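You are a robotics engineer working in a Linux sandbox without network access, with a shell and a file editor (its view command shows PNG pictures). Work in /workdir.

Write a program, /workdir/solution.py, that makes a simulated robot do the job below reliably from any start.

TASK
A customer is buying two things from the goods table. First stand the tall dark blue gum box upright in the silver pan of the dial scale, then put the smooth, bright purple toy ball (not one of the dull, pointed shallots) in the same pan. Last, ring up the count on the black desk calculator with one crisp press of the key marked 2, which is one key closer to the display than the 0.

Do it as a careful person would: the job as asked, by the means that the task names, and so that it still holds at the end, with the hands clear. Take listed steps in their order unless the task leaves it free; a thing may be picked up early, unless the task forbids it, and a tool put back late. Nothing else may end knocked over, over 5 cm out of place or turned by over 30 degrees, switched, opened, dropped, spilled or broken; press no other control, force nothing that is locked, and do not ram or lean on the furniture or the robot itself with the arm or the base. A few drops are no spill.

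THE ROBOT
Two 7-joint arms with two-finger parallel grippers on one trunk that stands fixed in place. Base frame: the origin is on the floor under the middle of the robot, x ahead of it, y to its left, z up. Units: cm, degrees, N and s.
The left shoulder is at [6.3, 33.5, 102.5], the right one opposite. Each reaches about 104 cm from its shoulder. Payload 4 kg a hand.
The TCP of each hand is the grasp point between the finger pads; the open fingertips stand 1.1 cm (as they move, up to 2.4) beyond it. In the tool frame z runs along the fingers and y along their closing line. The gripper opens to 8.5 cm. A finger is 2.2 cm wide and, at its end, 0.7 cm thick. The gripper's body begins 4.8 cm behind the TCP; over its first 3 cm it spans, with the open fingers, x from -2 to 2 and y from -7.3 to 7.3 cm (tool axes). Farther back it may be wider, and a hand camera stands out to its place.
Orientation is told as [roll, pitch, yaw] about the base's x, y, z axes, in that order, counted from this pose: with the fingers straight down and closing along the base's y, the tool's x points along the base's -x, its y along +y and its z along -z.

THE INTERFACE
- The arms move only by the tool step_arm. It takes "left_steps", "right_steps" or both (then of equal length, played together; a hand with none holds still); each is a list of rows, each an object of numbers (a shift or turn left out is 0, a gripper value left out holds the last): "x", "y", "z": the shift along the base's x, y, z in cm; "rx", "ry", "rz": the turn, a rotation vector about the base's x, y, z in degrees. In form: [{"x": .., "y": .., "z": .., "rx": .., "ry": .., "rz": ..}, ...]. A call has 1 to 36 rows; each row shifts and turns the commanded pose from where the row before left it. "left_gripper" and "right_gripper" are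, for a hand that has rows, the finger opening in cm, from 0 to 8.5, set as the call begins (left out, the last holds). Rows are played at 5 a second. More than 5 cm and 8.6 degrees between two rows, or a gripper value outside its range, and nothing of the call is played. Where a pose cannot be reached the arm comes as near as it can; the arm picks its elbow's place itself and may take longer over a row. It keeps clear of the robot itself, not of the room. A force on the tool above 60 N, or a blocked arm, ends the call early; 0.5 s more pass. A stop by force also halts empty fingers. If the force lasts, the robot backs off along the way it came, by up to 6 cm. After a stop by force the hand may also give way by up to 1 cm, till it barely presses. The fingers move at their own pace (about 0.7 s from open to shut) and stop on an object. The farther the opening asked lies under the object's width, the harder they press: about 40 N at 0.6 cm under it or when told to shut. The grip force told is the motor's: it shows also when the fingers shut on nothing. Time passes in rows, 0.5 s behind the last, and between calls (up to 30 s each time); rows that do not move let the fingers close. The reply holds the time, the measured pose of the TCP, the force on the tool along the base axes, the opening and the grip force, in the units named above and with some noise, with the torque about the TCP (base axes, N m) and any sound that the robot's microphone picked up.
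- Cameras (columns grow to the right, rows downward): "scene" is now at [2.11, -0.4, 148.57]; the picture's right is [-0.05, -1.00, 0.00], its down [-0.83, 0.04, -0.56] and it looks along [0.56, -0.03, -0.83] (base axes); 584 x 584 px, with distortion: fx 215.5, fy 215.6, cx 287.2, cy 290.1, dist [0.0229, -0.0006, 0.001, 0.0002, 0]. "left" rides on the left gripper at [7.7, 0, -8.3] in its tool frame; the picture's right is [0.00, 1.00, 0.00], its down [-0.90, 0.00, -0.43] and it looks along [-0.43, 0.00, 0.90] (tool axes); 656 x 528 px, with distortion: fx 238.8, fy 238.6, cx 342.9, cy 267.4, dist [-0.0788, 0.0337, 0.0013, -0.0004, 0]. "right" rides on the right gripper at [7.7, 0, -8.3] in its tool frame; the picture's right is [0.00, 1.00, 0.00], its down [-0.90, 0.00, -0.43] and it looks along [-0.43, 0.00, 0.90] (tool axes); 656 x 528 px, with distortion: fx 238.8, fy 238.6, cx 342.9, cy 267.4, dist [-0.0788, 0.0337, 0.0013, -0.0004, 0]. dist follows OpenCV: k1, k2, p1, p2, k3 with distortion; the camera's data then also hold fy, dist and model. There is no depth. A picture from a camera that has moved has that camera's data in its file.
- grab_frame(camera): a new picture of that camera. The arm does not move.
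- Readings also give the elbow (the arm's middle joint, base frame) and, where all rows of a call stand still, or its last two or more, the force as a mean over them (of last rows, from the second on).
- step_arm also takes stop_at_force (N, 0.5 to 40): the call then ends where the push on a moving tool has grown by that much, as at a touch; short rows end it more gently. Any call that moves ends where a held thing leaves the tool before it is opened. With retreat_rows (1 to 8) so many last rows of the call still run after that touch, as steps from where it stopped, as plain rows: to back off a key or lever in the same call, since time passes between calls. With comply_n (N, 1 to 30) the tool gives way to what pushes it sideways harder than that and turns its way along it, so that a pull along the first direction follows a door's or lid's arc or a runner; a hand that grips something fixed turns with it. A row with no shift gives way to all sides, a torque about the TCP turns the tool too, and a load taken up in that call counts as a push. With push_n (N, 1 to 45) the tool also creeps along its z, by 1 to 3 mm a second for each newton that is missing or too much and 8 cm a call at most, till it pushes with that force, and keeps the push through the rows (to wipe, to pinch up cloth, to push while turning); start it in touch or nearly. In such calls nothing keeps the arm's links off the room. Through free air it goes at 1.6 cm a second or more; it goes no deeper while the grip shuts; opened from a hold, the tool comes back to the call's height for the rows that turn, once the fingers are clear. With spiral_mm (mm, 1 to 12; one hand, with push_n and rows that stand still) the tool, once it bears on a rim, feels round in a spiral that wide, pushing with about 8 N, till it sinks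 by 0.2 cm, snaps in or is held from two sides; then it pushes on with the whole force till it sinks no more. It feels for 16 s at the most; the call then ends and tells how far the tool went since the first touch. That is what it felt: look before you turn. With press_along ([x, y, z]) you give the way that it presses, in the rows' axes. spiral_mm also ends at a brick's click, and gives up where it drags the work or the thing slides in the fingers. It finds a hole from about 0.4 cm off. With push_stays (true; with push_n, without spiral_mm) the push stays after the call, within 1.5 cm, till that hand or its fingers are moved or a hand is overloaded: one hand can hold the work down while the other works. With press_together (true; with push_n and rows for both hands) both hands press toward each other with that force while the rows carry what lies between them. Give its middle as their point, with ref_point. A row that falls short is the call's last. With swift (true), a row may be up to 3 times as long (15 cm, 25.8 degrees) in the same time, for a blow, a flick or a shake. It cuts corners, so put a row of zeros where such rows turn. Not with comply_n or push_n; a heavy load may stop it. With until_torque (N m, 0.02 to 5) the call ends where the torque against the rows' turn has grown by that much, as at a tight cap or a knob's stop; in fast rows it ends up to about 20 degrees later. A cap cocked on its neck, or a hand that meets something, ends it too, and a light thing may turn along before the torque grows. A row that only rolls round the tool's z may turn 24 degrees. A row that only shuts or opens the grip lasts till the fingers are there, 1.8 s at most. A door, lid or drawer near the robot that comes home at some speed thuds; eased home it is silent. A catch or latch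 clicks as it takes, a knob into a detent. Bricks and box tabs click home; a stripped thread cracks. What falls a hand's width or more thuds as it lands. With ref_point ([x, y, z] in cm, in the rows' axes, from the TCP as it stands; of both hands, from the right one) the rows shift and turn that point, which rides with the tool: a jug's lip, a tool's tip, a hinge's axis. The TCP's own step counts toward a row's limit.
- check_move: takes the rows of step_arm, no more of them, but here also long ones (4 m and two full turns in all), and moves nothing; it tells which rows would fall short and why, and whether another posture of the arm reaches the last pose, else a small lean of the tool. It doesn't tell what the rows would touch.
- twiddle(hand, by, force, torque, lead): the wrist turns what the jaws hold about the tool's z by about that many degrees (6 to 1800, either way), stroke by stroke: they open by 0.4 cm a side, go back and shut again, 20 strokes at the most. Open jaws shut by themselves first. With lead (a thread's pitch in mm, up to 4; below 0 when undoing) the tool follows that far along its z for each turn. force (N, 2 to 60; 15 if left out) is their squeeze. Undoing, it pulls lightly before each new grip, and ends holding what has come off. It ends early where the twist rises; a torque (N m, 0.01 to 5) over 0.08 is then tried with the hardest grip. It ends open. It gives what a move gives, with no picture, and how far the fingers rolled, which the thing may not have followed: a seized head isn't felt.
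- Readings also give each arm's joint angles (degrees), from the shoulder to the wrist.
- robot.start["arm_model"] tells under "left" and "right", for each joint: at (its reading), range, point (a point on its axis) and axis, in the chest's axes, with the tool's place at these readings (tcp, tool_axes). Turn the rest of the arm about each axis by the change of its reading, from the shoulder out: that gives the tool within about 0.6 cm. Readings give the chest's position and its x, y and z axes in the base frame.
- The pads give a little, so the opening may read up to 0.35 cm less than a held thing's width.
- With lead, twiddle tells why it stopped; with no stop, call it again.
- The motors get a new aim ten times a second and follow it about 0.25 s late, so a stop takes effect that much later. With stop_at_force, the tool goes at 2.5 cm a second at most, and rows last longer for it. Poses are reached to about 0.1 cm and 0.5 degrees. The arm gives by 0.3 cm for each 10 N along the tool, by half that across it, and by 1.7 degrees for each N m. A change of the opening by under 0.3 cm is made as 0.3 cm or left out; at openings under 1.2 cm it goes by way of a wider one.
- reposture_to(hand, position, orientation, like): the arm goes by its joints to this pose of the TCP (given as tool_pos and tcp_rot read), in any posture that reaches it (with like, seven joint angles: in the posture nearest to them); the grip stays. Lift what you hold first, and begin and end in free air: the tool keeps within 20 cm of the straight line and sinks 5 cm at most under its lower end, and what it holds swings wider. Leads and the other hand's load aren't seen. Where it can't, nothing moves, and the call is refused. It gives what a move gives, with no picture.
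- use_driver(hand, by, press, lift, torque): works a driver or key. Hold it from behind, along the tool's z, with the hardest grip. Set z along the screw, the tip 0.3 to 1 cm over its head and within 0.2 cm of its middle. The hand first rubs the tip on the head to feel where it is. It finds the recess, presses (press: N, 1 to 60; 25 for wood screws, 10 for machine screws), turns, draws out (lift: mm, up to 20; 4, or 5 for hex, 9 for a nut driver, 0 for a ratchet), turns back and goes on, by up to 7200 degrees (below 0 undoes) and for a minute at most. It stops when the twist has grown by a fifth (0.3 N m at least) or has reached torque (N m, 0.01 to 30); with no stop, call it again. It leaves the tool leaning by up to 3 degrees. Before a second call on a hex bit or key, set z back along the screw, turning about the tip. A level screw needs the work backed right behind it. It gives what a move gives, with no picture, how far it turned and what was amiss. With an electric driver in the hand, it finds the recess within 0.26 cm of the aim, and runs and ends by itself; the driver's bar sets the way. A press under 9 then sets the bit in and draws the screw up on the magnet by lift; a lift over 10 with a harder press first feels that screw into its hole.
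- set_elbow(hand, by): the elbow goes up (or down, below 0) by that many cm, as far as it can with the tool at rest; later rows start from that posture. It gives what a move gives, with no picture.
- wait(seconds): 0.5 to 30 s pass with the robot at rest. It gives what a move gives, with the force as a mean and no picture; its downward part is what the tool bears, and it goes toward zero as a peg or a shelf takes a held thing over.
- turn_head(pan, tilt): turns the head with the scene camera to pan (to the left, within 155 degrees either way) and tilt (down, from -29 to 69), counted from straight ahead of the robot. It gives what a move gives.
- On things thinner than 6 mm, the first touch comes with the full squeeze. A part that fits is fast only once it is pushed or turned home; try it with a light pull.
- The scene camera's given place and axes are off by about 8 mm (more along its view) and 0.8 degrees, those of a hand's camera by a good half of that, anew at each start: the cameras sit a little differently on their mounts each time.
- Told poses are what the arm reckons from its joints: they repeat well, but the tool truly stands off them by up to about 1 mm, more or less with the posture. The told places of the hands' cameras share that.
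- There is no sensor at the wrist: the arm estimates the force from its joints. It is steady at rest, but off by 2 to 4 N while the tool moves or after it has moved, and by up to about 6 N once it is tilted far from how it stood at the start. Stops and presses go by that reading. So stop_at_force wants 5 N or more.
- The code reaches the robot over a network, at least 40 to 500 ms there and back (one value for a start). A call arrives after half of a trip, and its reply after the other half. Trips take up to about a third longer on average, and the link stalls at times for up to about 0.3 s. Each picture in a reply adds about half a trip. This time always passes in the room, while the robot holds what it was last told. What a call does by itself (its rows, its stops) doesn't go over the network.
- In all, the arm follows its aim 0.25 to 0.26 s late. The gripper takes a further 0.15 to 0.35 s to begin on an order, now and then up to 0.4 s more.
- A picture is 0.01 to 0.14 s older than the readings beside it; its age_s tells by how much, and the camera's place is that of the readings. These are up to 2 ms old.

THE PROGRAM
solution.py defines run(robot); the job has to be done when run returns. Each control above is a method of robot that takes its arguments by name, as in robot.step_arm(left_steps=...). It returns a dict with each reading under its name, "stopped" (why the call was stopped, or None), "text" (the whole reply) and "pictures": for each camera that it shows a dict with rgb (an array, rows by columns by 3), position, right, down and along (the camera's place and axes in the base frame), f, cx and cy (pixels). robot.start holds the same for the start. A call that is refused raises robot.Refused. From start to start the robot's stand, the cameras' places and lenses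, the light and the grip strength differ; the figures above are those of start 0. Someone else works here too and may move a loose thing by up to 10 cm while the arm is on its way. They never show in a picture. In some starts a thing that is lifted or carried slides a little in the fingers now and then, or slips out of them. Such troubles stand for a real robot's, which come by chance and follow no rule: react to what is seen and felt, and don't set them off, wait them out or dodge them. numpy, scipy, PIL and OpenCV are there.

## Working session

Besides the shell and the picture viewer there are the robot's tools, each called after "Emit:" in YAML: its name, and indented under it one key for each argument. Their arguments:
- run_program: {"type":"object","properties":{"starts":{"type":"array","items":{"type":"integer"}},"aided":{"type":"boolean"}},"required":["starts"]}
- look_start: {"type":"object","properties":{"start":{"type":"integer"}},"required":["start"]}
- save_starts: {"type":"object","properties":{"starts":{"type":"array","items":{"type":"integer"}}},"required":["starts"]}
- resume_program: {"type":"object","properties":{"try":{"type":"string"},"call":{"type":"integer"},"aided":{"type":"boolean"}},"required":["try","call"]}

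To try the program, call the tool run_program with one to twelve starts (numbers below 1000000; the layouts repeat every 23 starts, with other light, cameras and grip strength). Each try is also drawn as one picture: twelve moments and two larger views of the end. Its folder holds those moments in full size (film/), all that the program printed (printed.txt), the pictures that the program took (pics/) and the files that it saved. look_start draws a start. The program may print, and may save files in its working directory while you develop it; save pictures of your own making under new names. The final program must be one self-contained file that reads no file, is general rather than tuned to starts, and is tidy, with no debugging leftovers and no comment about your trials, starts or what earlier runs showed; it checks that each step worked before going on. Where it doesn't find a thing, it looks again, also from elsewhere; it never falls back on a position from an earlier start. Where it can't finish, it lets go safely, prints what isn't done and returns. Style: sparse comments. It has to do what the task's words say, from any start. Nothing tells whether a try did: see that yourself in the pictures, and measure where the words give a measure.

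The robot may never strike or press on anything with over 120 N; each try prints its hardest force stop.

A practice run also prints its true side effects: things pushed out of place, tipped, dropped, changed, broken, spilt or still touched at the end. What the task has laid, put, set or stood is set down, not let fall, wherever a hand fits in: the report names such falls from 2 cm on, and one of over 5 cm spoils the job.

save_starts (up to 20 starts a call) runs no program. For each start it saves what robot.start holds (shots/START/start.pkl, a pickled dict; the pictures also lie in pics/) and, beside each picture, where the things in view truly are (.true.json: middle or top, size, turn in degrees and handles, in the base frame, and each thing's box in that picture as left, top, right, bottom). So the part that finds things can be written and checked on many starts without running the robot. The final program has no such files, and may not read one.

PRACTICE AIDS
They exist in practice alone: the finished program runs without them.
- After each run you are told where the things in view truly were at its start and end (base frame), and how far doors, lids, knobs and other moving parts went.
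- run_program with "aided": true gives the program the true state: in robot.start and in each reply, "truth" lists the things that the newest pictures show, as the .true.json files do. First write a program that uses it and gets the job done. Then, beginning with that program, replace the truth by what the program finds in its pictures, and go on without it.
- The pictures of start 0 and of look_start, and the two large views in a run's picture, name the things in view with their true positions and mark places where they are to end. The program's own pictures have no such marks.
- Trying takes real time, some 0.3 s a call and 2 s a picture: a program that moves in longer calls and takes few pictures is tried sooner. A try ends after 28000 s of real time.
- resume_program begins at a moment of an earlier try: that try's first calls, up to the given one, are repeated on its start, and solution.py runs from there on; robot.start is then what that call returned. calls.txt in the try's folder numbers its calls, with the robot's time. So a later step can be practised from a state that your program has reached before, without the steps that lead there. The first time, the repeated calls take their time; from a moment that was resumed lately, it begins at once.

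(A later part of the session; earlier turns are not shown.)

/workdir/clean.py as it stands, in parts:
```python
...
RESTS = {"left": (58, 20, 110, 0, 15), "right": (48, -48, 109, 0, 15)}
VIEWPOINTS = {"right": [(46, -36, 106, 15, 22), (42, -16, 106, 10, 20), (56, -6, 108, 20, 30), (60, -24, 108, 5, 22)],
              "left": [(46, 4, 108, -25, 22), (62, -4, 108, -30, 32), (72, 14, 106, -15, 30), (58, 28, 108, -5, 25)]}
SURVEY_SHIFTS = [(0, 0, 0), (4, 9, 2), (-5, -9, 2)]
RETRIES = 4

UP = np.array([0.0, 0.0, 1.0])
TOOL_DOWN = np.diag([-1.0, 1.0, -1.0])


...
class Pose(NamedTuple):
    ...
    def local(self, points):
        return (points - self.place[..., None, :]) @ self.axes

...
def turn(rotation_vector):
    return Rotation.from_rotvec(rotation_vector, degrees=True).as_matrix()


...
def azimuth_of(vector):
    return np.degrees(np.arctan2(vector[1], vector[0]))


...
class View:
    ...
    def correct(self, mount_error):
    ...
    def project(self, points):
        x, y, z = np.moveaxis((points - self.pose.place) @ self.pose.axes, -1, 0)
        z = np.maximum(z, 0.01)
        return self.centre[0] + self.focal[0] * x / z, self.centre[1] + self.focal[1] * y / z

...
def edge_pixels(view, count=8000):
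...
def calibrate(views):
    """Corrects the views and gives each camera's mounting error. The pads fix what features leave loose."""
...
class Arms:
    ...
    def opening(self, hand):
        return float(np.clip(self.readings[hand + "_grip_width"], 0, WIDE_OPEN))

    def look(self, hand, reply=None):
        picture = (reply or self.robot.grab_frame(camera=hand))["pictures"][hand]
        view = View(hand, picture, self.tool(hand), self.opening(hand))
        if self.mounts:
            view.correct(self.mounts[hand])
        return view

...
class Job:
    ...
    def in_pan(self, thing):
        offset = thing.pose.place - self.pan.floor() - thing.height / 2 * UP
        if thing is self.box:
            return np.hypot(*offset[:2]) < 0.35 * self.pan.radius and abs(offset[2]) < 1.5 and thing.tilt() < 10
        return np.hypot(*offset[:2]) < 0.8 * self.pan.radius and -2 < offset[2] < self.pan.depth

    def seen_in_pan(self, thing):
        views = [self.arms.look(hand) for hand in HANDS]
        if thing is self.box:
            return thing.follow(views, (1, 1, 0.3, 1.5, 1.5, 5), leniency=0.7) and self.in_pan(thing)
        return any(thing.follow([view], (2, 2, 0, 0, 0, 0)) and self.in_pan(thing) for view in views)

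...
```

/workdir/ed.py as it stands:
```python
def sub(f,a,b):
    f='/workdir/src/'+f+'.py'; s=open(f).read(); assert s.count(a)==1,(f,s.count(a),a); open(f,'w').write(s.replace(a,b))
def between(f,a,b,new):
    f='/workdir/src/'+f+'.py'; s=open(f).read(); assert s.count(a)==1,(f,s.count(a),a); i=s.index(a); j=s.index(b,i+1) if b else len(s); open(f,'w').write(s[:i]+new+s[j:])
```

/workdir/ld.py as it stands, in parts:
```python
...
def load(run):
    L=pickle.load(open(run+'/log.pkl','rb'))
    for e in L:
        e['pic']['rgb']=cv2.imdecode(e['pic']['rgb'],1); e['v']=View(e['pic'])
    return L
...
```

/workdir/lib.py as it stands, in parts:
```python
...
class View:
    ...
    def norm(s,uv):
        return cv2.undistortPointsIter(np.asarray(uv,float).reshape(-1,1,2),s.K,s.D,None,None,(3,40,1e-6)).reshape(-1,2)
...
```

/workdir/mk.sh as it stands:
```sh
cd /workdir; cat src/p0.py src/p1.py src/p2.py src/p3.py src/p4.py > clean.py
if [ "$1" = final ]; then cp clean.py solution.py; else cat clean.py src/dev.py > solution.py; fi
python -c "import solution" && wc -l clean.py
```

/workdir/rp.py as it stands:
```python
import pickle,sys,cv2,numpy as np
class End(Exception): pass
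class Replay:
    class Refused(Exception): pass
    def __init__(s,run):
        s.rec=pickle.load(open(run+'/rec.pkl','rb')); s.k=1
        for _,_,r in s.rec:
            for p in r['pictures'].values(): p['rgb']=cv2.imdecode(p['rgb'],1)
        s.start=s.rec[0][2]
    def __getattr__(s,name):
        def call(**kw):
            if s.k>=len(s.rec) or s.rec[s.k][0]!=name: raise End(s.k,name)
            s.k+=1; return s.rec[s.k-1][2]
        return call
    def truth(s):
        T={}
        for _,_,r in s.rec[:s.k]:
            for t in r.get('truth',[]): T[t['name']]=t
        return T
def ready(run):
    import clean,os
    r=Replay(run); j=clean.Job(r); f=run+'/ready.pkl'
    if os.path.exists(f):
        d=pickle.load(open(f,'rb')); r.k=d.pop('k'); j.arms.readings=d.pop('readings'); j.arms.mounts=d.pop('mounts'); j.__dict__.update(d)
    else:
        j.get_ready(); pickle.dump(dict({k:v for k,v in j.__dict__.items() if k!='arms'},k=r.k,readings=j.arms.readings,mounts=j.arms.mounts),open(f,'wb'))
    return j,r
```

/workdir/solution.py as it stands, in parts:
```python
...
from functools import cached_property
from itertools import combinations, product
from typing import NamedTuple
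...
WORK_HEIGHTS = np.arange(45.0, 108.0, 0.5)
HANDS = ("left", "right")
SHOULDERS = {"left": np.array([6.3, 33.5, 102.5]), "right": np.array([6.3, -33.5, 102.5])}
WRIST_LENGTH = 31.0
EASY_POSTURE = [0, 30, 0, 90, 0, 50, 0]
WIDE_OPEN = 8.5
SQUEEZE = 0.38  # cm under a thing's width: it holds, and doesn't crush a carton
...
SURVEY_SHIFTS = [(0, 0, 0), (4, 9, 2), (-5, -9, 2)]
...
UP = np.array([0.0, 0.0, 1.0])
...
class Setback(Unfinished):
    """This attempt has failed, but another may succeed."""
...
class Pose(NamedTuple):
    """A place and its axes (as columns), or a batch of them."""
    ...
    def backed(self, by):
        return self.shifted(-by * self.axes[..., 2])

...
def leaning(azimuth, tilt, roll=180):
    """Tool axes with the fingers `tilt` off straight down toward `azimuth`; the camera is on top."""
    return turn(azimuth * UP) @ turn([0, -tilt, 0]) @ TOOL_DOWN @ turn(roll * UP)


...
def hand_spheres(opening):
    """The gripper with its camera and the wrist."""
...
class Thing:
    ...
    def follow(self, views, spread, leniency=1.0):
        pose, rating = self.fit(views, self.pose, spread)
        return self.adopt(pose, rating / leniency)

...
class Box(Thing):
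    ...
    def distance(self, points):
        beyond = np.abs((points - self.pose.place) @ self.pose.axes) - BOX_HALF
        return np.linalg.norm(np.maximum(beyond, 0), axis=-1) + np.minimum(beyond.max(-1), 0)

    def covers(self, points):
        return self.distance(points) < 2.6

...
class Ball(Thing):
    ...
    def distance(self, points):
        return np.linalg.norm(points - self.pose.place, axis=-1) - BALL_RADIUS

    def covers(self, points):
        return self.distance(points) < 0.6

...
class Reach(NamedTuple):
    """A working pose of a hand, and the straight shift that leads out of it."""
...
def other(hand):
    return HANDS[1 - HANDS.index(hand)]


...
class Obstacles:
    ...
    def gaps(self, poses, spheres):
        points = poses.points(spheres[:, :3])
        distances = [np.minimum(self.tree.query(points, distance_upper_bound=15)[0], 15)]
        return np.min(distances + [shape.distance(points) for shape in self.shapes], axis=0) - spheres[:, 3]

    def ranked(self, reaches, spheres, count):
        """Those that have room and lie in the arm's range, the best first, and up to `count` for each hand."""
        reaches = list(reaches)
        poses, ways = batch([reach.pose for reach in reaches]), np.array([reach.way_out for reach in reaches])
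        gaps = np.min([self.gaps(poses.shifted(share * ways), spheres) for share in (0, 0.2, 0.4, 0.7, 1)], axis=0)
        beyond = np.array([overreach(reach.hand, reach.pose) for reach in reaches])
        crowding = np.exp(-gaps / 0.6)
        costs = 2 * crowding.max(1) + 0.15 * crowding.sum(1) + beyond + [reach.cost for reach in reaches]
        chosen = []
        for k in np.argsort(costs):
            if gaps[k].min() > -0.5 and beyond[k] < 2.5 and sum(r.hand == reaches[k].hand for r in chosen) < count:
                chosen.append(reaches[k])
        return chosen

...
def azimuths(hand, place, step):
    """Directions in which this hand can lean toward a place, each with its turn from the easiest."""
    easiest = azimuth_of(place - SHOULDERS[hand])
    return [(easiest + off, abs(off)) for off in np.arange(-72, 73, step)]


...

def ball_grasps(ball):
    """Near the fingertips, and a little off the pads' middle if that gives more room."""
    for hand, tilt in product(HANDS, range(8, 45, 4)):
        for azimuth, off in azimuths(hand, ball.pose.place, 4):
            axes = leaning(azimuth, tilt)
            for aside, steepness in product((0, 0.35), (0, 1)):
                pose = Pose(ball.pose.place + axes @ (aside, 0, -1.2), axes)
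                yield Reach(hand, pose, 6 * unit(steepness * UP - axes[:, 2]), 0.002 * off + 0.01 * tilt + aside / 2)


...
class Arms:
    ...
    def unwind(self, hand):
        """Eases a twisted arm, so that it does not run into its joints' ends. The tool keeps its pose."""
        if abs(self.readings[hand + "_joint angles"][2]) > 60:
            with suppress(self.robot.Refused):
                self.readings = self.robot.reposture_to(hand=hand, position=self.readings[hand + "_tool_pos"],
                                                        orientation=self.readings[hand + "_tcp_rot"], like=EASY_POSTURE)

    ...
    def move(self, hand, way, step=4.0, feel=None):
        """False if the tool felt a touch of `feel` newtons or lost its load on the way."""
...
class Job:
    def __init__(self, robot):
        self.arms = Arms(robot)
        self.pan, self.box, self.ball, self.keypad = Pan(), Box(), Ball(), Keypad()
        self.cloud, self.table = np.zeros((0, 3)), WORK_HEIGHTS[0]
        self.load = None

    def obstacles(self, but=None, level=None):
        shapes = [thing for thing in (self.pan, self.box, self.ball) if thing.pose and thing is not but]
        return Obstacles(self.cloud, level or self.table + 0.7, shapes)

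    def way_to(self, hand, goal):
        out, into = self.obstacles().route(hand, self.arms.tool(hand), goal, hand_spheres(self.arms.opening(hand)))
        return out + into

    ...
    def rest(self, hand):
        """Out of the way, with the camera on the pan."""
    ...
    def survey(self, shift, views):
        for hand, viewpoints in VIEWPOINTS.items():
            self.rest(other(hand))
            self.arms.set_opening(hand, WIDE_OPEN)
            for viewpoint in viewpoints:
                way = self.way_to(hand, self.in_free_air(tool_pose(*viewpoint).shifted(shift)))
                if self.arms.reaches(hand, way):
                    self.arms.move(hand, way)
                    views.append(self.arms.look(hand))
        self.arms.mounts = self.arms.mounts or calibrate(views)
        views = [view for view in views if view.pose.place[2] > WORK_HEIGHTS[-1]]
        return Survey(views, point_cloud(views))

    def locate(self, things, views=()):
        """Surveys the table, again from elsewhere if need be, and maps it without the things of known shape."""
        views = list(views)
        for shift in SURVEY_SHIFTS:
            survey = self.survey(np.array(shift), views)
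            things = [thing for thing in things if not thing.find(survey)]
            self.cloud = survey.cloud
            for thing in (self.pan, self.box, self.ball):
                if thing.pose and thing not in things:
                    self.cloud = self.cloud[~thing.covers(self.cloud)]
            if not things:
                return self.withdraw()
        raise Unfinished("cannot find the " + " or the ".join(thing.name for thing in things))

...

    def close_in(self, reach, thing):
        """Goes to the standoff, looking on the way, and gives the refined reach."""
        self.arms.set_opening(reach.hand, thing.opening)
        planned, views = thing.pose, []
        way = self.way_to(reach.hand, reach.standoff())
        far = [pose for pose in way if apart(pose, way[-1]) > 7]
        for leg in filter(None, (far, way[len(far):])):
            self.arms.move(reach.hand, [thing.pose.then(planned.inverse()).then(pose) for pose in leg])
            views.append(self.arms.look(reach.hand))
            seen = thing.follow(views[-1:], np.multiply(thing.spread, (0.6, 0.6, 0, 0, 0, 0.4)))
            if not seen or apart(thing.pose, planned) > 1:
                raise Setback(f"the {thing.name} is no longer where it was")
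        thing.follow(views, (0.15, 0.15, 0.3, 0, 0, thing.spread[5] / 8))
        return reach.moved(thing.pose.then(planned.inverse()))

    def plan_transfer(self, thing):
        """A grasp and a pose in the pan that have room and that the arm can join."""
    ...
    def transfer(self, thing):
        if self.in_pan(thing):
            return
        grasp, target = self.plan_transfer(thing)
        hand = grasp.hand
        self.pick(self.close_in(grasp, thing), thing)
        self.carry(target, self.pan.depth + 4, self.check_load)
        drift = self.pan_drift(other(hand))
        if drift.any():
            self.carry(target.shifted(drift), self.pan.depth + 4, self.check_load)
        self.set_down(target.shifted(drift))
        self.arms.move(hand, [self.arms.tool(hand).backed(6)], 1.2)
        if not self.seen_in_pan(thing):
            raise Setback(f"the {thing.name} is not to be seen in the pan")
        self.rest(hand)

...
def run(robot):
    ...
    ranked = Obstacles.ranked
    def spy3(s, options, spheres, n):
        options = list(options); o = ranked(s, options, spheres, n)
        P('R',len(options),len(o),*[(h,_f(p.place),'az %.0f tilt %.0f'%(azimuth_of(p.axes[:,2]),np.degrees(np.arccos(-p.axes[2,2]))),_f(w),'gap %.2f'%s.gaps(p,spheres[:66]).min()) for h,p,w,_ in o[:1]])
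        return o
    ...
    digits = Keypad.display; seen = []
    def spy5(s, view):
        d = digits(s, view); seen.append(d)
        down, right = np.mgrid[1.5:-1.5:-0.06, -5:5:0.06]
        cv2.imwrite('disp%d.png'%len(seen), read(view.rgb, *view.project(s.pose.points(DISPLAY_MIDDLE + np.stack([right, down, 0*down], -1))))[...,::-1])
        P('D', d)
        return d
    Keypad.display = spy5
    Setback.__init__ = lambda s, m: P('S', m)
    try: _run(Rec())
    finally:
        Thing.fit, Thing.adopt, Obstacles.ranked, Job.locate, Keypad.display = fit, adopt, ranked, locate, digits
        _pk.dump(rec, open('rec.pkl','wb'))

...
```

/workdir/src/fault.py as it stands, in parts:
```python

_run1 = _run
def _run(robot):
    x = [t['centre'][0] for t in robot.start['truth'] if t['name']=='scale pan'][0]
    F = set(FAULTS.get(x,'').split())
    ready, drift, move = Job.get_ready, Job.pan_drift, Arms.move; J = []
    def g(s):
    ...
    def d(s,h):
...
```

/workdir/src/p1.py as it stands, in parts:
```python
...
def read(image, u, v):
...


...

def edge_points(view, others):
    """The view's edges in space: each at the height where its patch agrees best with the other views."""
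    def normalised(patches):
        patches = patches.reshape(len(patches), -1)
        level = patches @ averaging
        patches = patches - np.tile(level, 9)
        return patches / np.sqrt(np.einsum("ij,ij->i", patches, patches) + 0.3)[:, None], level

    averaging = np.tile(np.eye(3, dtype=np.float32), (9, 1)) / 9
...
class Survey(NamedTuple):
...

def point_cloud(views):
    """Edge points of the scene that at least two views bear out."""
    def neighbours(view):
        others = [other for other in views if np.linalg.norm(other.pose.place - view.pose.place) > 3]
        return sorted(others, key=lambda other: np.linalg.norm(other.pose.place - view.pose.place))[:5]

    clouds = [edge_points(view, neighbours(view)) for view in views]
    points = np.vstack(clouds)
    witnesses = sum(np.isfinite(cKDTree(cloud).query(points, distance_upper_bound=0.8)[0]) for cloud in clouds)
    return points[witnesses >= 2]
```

```bash
cd /workdir && grep "  m r\|^U r" runs/021_start56/out.txt | head -18 | cut -c1-75; grep -B9 "^S the fingers" runs/021_start56/out.txt | grep "^R 2\|stopped\|F Ball 2" | cut -c1-150; grep "^R 2" runs/021_start56/out.txt | cut -c1-120
```

```text
  m r 13 [ 44. -28. 112.] [128 -10 111  88  11  83  73] 8.51 0.1 t 7.3 
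  m r 3 [ 44. -28. 112.] [128 -10 111  88  11  83  73] 8.51 0.1 t 12.8 
  m r 11 [ 46. -36. 106.] [108   3 127 110 -18  54  41] 8.51 0.2 t 16.1 
  m r 6 [ 42. -15.9 106. ] [113  22 110 109 -26  60  15] 8.51 0.0 t 19.4 
  m r 5 [ 56.  -6.1 108. ] [ 80  28  77  91 -39  55  22] 8.51 0.1 t 22.2 
  m r 5 [ 60. -24. 108.] [ 57  29  76  85 -38  66  26] 8.51 0.0 t 24.9 
  m r 7 [ 48. -47.9 108.9] [ 35  17  79  93 -29  73  48] 8.51 0.1 t 27.7 
U right [-21   8   3  91  -7  66  27] None
  m r 9 [ 48. -48. 109.] [-70  25 -20  99 -53  79 121] 8.51 0.1 t 82.3 
  m r 3 [ 48. -48. 109.] [-70  25 -20  99 -53  79 121] 8.51 0.1 t 132.4 
  m r 7 [ 46. -36. 106.1] [-42   0 -30 108 -12  52  33] 8.51 0.0 t 135.6 
  m r 6 [ 42. -15.9 106. ] [-22   1 -53 106  10  54 -25] 8.51 0.1 t 138.8 
  m r 5 [ 56.  -6. 107.9] [ -2  22 -48  88  33  51 -35] 8.51 0.0 t 141.9 
  m r 5 [ 60. -24.1 108.1] [-19  22 -44  82  24  60 -23] 8.51 0.0 t 144.8 
  m r 8 [ 48.1 -47.9 108.9] [-99  60 -92  98   3  54  70] 8.51 0.0 t 149.1 
U right [ 76 -61  84 101   5  54  69] None
  m r 3 [ 48. -47.9 108.9] [ 76 -61  84 101   5  54  69] 8.51 0.1 t 269.3 
  m r 7 [ 46.1 -36.1 106. ] [ 62  -6  69 110  -2  51  24] 8.51 0.0 t 272.0 
F Ball 2 0.72 [ 51.5 -20.6 63.3] tilt 0 err [-0.1 0.1 0.1] 0
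  m l 14 [ 51.6 -20.7 66.3] [48 73  0 50 -4 48 25] 4.33 0.0 t 258.4 stopped in row 13 (left hand): the force on the tool changed by as much as 
F Ball 2 0.73 [ 51.5 -20.6 63.2] tilt 0 err [-0.1 0.1 0. ] 0
  m l 13 [ 51.5 -20.4 66.3] [45 73 -6 51  4 47 19] 4.29 0.1 t 334.9 stopped in row 11 (left hand): the force on the tool changed by as much as 
F Ball 2 0.73 [ 51.5 -20.5 63.3] tilt 0 err [-0.  0.1 0.1] 1
  m l 13 [ 51.4 -20.2 66.3] [ 43  73 -12  51  12  48  16] 4.37 1.0 t 523.8 stopped in row 12 (left hand): the force on the tool changed by as much as 
R 2960 16 ('left', '[ 51.3 -20.9 64.9]', 'az -70 tilt 8', '[-0.1 0.4 6. ]', 'gap 0.79')
R 2960 16 ('left', '[ 51.3 -20.6 64.7]', 'az -70 tilt 8', '[-0.1 0.4 6. ]', 'gap 1.01')
R 2960 16 ('right', '[ 51. -21.2 64.6]', 'az 52 tilt 32', '[-1. -1.3 5.8]', 'gap 0.32')
R 2960 16 ('left', '[ 51.2 -20.5 64.7]', 'az -70 tilt 8', '[-0.1 0.4 6. ]', 'gap 1.05')
R 2960 16 ('right', '[ 51. -21.  64.7]', 'az 52 tilt 40', '[-1.3 -1.6 5.6]', 'gap -0.10')
```

```bash
cd /workdir && cat >> rp.py <<'E'
def all_views(run):
    """survey batches of views, calibrated"""
    import clean,os
    r=Replay(run); a=clean.Arms(r); B=[[a.look(h,r.start) for h in clean.HANDS]]; last='start'
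    for k,(n,kw,rep) in enumerate(r.rec[1:],1):
        if n in('step_arm','reposture_to'): a.readings=rep
        if n=='grab_frame' and (k<6 or r.rec[k-2][0]=='check_move') and a.opening(kw['camera'])>8:
            if k>8 and kw['camera']=='right' and last=='left' and len(B[-1])>4: B.append([])
            B[-1].append(a.look(kw['camera'],rep)); last=kw['camera']
    f=run+'/mounts.pkl'
    if not os.path.exists(f): pickle.dump(clean.calibrate(B[0]),open(f,'wb'))
    m=pickle.load(open(f,'rb'))
    for b in B:
        for v in b: v.correct(m[v.hand])
    return B
E
cat > t9.py <<'E'
from rp import *
from clean import *
B=all_views('runs/021_start56'); print([len(b) for b in B])
ball=np.array([51.6,-20.7,63.2]); ims=[]
for v in B[1][:6]:
    u,w=map(int,v.project(ball)); im=(255*(v.rgb/255)**.6).astype(np.uint8)[...,::-1]; im=np.pad(im,((50,50),(50,50),(0,0)))[w+15:w+85,u+15:u+85]; im=cv2.resize(im,None,fx=3,fy=3,interpolation=cv2.INTER_CUBIC)
    for x,y in edge_pixels(v): 
        if abs(x-u)<35 and abs(y-w)<35: im[(y-w+35)*3+1,(x-u+35)*3+1]=(0,255,0)
    ims.append(im)
cv2.imwrite('v/c.png',np.hstack(ims))
E
python t9.py
```

```text
[12, 8, 8, 8, 8, 8, 8]
```

View /workdir/v/c.png

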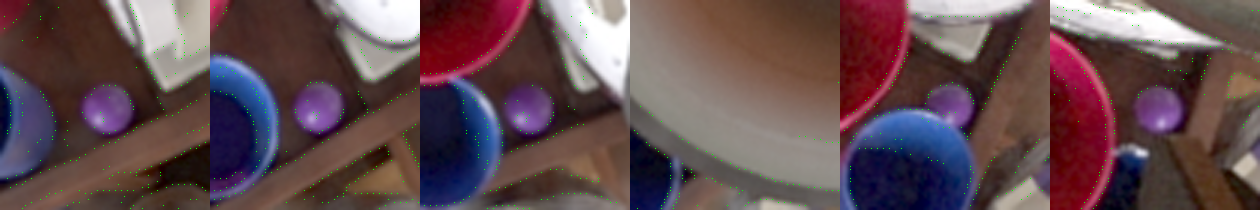

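```bash
cd /workdir && python - <<'E'
from ed import *
sub('p0','from itertools import combinations, product','from itertools import combinations, cycle, islice, product')
sub('p3','if abs(self.readings[hand + "_joint angles"][2]) > 60:','if np.abs(self.readings[hand + "_joint angles"][:3]).max() > 120:')
sub('p3','def ball_grasps(ball):','''def ball_views(ball, distance):
    for hand, tilt in product(HANDS, range(10, 51, 10)):
        for azimuth, off in azimuths(hand, ball.pose.place, 12):
            pose = Pose(ball.pose.place, leaning(azimuth, tilt)).backed(distance)
            yield Reach(hand, pose, 4 * UP, 0.002 * off + 0.01 * tilt)


def ball_grasps(ball):''')
sub('p3','def ranked(self, reaches, spheres, count):','def ranked(self, reaches, spheres, count, least_gap=-0.6):')
sub('p3','''            if gaps[k].min() > -0.5 and beyond[k] < 2.5 and sum(r.hand == reaches[k].hand for r in chosen) < count:
''','''            wanted = sum(reach.hand == reaches[k].hand for reach in chosen) < count
            if wanted and gaps[k].min() > least_gap and beyond[k] < 2.5:
''')
sub('p4','        self.load = None\n\n    def obstacles','        self.shifts = cycle(SURVEY_SHIFTS)\n        self.load = None\n\n    def obstacles')
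sub('p4','for shift in SURVEY_SHIFTS:','for shift in islice(self.shifts, len(SURVEY_SHIFTS)):')
sub('p4','    def close_in(self, reach, thing):','''    def map_around_ball(self, distance=16):
        """Close views bring out the low, faint edges that the fingers have to pass."""
        sight = np.column_stack([np.linspace(CAMERA_PLACE, distance * UP, 16)[:-3], np.full(13, -1.5)])
        reaches = self.obstacles(but=self.ball).ranked(ball_views(self.ball, distance),
                                                       np.vstack([hand_spheres(WIDE_OPEN), sight]), 60, 2.5)
        views = []
        for hand, pose, *_ in reaches:
            spacing = [np.linalg.norm(pose.points(CAMERA_PLACE) - view.pose.place) for view in views]
            if hand == reaches[0].hand and len(views) < 5 and min(spacing, default=np.inf) > 4.5:
                way = self.way_to(hand, pose)
                if self.arms.reaches(hand, way):
                    self.arms.move(hand, way)
                    views.append(self.arms.look(hand))
        if len(views) >= 3:
            if not self.ball.follow(views, (0.4, 0.4, 0.4, 0, 0, 0)):
                raise Setback("the toy ball is no longer where it was")
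            points = point_cloud(views)
            self.cloud = np.vstack([self.cloud, points[(self.ball.distance(points) < 7) & ~self.ball.covers(points)]])

    def close_in(self, reach, thing):''')
sub('p4','''        grasp, target = self.plan_transfer(thing)
        hand = grasp.hand
''','''        if thing is self.ball:
            self.map_around_ball()
        grasp, target = self.plan_transfer(thing)
        hand = grasp.hand
        self.rest(other(hand))
''')
sub('p0','WRIST_LENGTH = 31.0\n','WRIST_LENGTH = 31.0\nCAMERA_PLACE = np.array([7.7, 0.0, -8.3])\n')
sub('dev','def spy3(s, options, spheres, n):\n        options = list(options); o = ranked(s, options, spheres, n)','def spy3(s, options, spheres, *n):\n        options = list(options); o = ranked(s, options, spheres, *n)')
sub('dev','spheres[:66]','spheres[:80]')
sub('dev',"    Setback.__init__","""    mab = Job.map_around_ball
    def spy6(s):
        n = len(s.cloud); mab(s); _pk.dump((n,s.cloud,s.table,[tuple(t.pose) for t in (s.pan,s.box,s.ball)],s.pan.radius,s.pan.depth), open('map%d.pkl'%len(rec),'wb'))
    Job.map_around_ball = spy6
    Setback.__init__""")
sub('dev',"        _pk.dump(rec,","        Job.map_around_ball = mab\n        _pk.dump(rec,")
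E
sh mk.sh; cat src/fault.py >> solution.py; echo "FAULTS={71.1:'mkey',66.9:'mbox'}" >> solution.py; grep -n "WORK_HEIGHTS" src/p1.py | head -3
```

```text
1150 clean.py
148:    agreement = np.zeros((len(others), len(WORK_HEIGHTS), len(pixels)), np.float32)
153:        for k, height in enumerate(WORK_HEIGHTS):
159:    peak = np.clip(scores.argmax(0), 1, len(WORK_HEIGHTS) - 2)
```

```bash
cd /workdir && python - <<'E'
from ed import *
s=open('src/p1.py').read(); i=s.index('def edge_points'); t=s[i:].replace('heights','found').replace('WORK_HEIGHTS','heights').replace('def edge_points(view, others):','def edge_points(view, others, heights):').replace('def point_cloud(views):','def point_cloud(views, heights):').replace('neighbours(view)) for','neighbours(view), heights) for')
t=t.replace('''    found = heights[peak] + 0.25 * (above - below) / np.maximum(2 * best - above - below, 1e-6)
''','''    between = (above - below) / np.maximum(4 * best - 2 * (above + below), 1e-6)
    found = heights[peak] + between * (heights[1] - heights[0])
''')
open('src/p1.py','w').write(s[:i]+t)
sub('p4','point_cloud(views))','point_cloud(views, WORK_HEIGHTS))')
sub('p4','points = point_cloud(views)','points = point_cloud(views, self.ball.pose.place[2] + np.arange(-15, 18, 0.25))')
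E
sh mk.sh; cat src/fault.py >> solution.py; echo "FAULTS={71.1:'mkey',66.9:'mbox'}" >> solution.py
```

```text
1151 clean.py
```

Emit:
run_program:
  starts: [47,56]
  aided: true

```text
start 47: the program ran to its end; ended at 237 s after 136 calls; force stops 0; side effects: none; picture: runs/022_start47/film.png
truly, at the start (base frame, cm): mint gum box middle [79.9, -3.7, 69.7], turned -131.0 degrees; scale pan middle [71.1, -21.8, 89.7], turned -133.0 degrees; toy ball middle [55.4, -17.7, 63.2], turned -135.0 degrees; calculator two key middle [82.3, 17.1, 63.4], slid to -0.0 (shut 0.0, open 0.2); price card middle [71.1, -21.8, 87.4], its own corners [[70.8, -16.5, 87.3], [66.5, -24.4, 87.3], [71.4, -27.1, 87.3], [75.7, -19.2, 87.3]], 100% lying open
truly, at the end (base frame, cm): mint gum box middle [71.6, -21.2, 95.6], turned -129.0 degrees; scale pan middle [71.1, -21.8, 89.6], turned -133.0 degrees; toy ball middle [67.3, -26.7, 89.0], turned -153.0 degrees; calculator two key middle [82.3, 17.1, 63.4], slid to -0.0 (shut 0.0, open 0.2); price card middle [71.2, -21.7, 87.3], its own corners [[70.9, -16.5, 87.3], [66.5, -24.4, 87.3], [71.5, -27.0, 87.3], [75.8, -19.1, 87.3]], 100% lying open
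truly, parts that move: calculator two key slides from 0 (shut) to 2 (open) mm: -0 at the start, -0 to -0 on the way, -0 at the end; scale needle turns from -60 (shut) to 420 (open) degrees: -0.1 at the start, -0.1 to 18 on the way, 11 at the end; calculator clear key slides from 0 (shut) to 2 (open) mm: -0 at the start, -0 to -0 on the way, -0 at the end; calculator zero key slides from 0 (shut) to 2 (open) mm: -0 at the start, -0 to -0 on the way, -0 at the end; calculator one key slides from 0 (shut) to 2 (open) mm: -0 at the start, -0 to -0 on the way, -0 at the end; calculator equals key slides from 0 (shut) to 2 (open) mm: -0 at the start, -0 to -0 on the way, -0 at the end; calculator plus key slides from 0 (shut) to 2 (open) mm: -0 at the start, -0 to -0 on the way, -0 at the end; scale platform slides from -2 (shut) to 16 (open) mm: -0 at the start, -0 to -0 on the way, -0 at the end

start 56: the program ran to its end; ended at 279 s after 136 calls; force stops 0; side effects: none; picture: runs/022_start56/film.png
truly, at the start (base frame, cm): mint gum box middle [77.2, -8.9, 69.7], turned -136.0 degrees; scale pan middle [66.9, -26.1, 89.7], turned -138.0 degrees; toy ball middle [51.6, -20.7, 63.2], turned -140.0 degrees; calculator two key middle [81.5, 11.6, 63.4], slid to -0.0 (shut 0.0, open 0.2); price card middle [66.9, -26.1, 87.4], its own corners [[67.1, -20.8, 87.3], [62.1, -28.3, 87.3], [66.7, -31.4, 87.3], [71.7, -23.9, 87.3]], 100% lying open
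truly, at the end (base frame, cm): mint gum box middle [67.3, -25.6, 95.6], turned -134.0 degrees; scale pan middle [66.9, -26.1, 89.6], turned -138.0 degrees; toy ball middle [63.1, -31.0, 89.0], turned -141.0 degrees; calculator two key middle [81.5, 11.6, 63.4], slid to -0.0 (shut 0.0, open 0.2); price card middle [66.9, -26.1, 87.3], its own corners [[67.1, -20.8, 87.3], [62.1, -28.2, 87.3], [66.7, -31.4, 87.3], [71.8, -23.9, 87.3]], 100% lying open; zero screw middle [73.1, -33.0, 78.4], turned to -0.0 degrees (shut -90.0, open 90.0)
truly, parts that move: calculator two key slides from 0 (shut) to 2 (open) mm: -0 at the start, -0 to -0 on the way, -0 at the end; scale needle turns from -60 (shut) to 420 (open) degrees: -0.1 at the start, -0.1 to 17.4 on the way, 11 at the end; calculator clear key slides from 0 (shut) to 2 (open) mm: -0 at the start, -0 to -0 on the way, -0 at the end; calculator one key slides from 0 (shut) to 2 (open) mm: -0 at the start, -0 to -0 on the way, -0 at the end; calculator zero key slides from 0 (shut) to 2 (open) mm: -0 at the start, -0 to -0 on the way, -0 at the end; calculator four key slides from 0 (shut) to 2 (open) mm: -0 at the start, -0 to -0 on the way, -0 at the end; calculator equals key slides from 0 (shut) to 2 (open) mm: -0 at the start, -0 to -0 on the way, -0 at the end; calculator plus key slides from 0 (shut) to 2 (open) mm: -0 at the start, -0 to -0 on the way, -0 at the end
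```

```bash
cd /workdir && python sm.py 022 all; cat > t2b.py <<'E'
import sys,glob,pickle
from clean import *
ims=[]
for f in sorted(glob.glob('runs/%s*/map*.pkl'%sys.argv[1]))[:4]:
    n,cloud,table,(pan,box,ball),_,_=pickle.load(open(f,'rb'))
    T=Pose(np.r_[ball[0][:2],0],turn((azimuth_of(pan[0]-ball[0])-30.4)*UP)); S=20
    for c in (T.local(cloud[:n]),T.local(cloud[n:])):
        im=np.full((320,300,3),255,np.uint8); px=lambda p:(int((8-p[1])*S),int((8-p[0])*S))
        for p in c[np.argsort(c[:,2])]:
            if p[2]>table+.7: cv2.circle(im,px(p),1,cv2.applyColorMap(np.uint8([[int(np.clip((p[2]-61)/12,0,1)*255)]]),cv2.COLORMAP_JET)[0,0].tolist(),-1)
        cv2.circle(im,px((0,0)),int(1.7*S),(255,0,255),1); im[:,-1]=0; ims.append(im)
        k=(abs(c[:,0])<3)&(c[:,1]<-1.8)&(c[:,1]>-3.3)&(c[:,2]>63); print(f,k.sum(),np.median(c[k],0).round(2),c[k].std(0).round(2))
cv2.imwrite('v/c.png',np.hstack(ims))
E
python t2b.py 022
```

```text
start47 LOC A:Box.87 A:Bal.67 A:Key.70 [l z72.6 a-39 t62 g1.02] [l z98.5 a-39 t62 g0.00] Box.95 Box.97 Box.61 Box.64 Pan.55 Pan.48 Box.63 stop Box.82 [r z78.5 a18 t20 g3.11] Bal.71 [r z64.7 a58 t36 g-0.10] [r z90.3 a50 t36 g0.00] Bal.70 Bal.69 Bal.70 Pan.51 Pan.51 stop Bal.41 Box.60 [l z66.4 a-10 t36 g6.90] Key=0 A:Key.08 <S the calculator is no longer where it was> LOC [l z66.4 a-12 t36 g2.92] Key.99 Key.99 D0 click Key.99 D2
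start56 LOC A:Box.83 A:Bal.66 A:Key.81 [l z72.7 a-45 t62 g0.92] [l z98.3 a-45 t62 g0.00] Box.68 <S the gum box is no longer where it was> LOC [l z72.7 a-43 t62 g0.43] [l z98.4 a-43 t62 g0.00] Box.75 Box.76 Box.58 Box.59 Pan.56 Pan.56 Box.58 stop Box.82 [r z78.7 a16 t20 g3.15] short short short Bal.72 [r z64.5 a44 t32 g0.11] [r z90.3 a47 t36 g0.00] Bal.71 Bal.71 Bal.71 Pan.52 Pan.52 stop Bal.32 A:Bal.32 Bal.45 Box.65 [l z66.3 a-16 t36 g3.01] Key.99 Key.99 D0 click Key.99 D2
runs/022_start47/map73.pkl 61 [ 0.67 -2.01 63.88] [1.91 0.09 0.24]
runs/022_start47/map73.pkl 119 [-0.74 -2.05 63.86] [2.06 0.14 0.3 ]
runs/022_start56/map106.pkl 15 [ 1.34 -2.16 63.87] [1.54 0.13 0.22]
runs/022_start56/map106.pkl 74 [-0.41 -2.15 63.78] [2.04 0.15 0.29]
```

View /workdir/v/c.png

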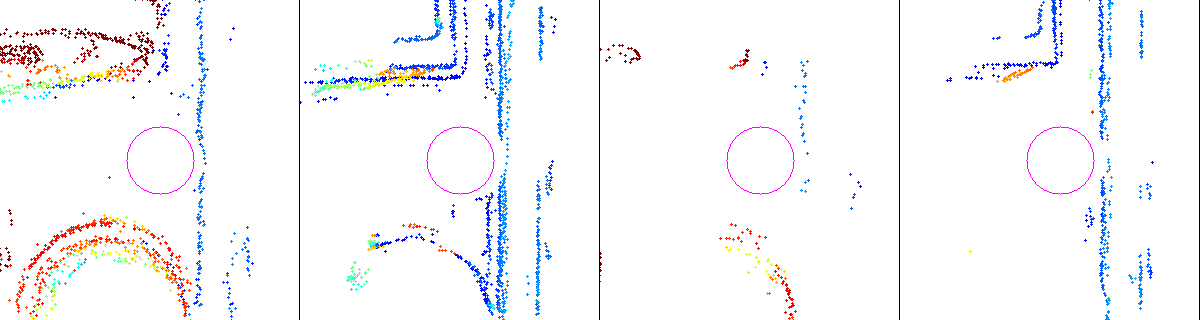

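```bash
cd /workdir && grep -h "^R 1995\|^F Ball" runs/022_*/out.txt | grep -v " 63\.[0-9]\]" | cut -c1-110; grep -h "^  c" runs/022_start56/out.txt | cut -c1-200| head -2; cat > t10.py <<'E'
import sys,glob
from rp import *
ims=[]
for d in sorted(glob.glob('runs/%s_*'%sys.argv[1]))[:4]:
    r=Replay(d); ks=[k for k,(n,kw,rep) in enumerate(r.rec) if kw.get('stop_at_force')==5 and 'right_steps' in kw]
    p=[rep['pictures']['right']['rgb'] for n,kw,rep in r.rec[ks[-1]:] if n=='grab_frame' and kw['camera']=='right'][0]
    ims.append(cv2.resize(p[170:370,220:470,::-1],None,fx=1.3,fy=1.3))
cv2.imwrite('v/c.png',np.hstack(ims))
E
python t10.py 022
```

```text
R 1995 3 ('right', '[ 67.8 -25.7 90.3]', 'az 50 tilt 36', '[0. 0. 4.]', 'gap 0.00')
F Ball 1 0.41 [ 67. -26.5 89.2] tilt 0 err [-0.3 0.2 0.2] 53
R 1995 3 ('right', '[ 63.3 -29.9 90.3]', 'az 47 tilt 36', '[0. 0. 4.]', 'gap 0.00')
F Ball 1 0.32 [ 62.6 -31.5 88.9] tilt 4 err [-0.5 -0.5 -0.1] 59
F Ball 1 0.45 [ 62.8 -31.  89. ] tilt 4 err [-0.3 0. -0. ] 59
  c right hand would fall short: row 1, 2 (row 1: joint 4 at its end (1 is at the shoulder); short by 9.7 cm and 58.0 degrees; another posture of the arm reaches the last pose)
  c right hand would fall short: row 1, 2 (row 1: joint 4 at its end (1 is at the shoulder); short by 10.7 cm and 67.0 degrees; another posture of the arm reaches the last pose)
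```

View /workdir/v/c.png

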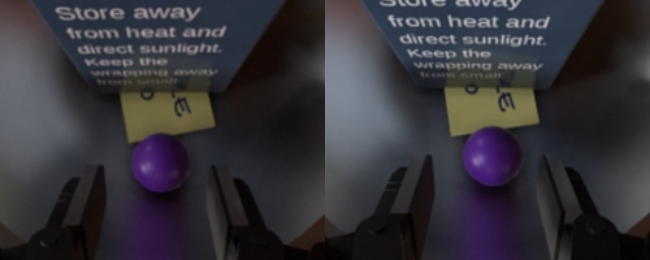

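```bash
cd /workdir && python - <<'E'
from ed import *
between('p0','VIEWPOINTS = {','RETRIES','''VIEWPOINTS = {
    "right": [(46, -36, 106, 15, 22), (42, -27, 110, 5, 10), (42, -16, 106, 10, 20), (56, -6, 108, 20, 30),
              (60, -24, 108, 5, 22), (51, -29, 110, 5, 12)],
    "left": [(39, 10, 112, -15, 10), (46, 4, 108, -25, 22), (62, -4, 108, -30, 32), (72, 14, 106, -15, 30),
             (58, 28, 108, -5, 25)],
}
SURVEY_SHIFTS = [(0, 0, 0), (-2, -5, 1), (1, 4, 2)]
''')
sub('p4','thing.follow([view], (2, 2, 0, 0, 0, 0)) and self.in_pan(thing) for view in views)','thing.follow([view], (2, 2, 0, 0, 0, 0), leniency=0.8) and self.in_pan(thing) for view in views)')
sub('p4','''            self.cloud = np.vstack([self.cloud, points[(self.ball.distance(points) < 7) & ~self.ball.covers(points)]])
''','''            self.cloud = np.vstack([self.cloud, points[(self.ball.distance(points) < 10) & ~self.ball.covers(points)]])
''')
E
sh mk.sh
```

```text
1155 clean.py
```

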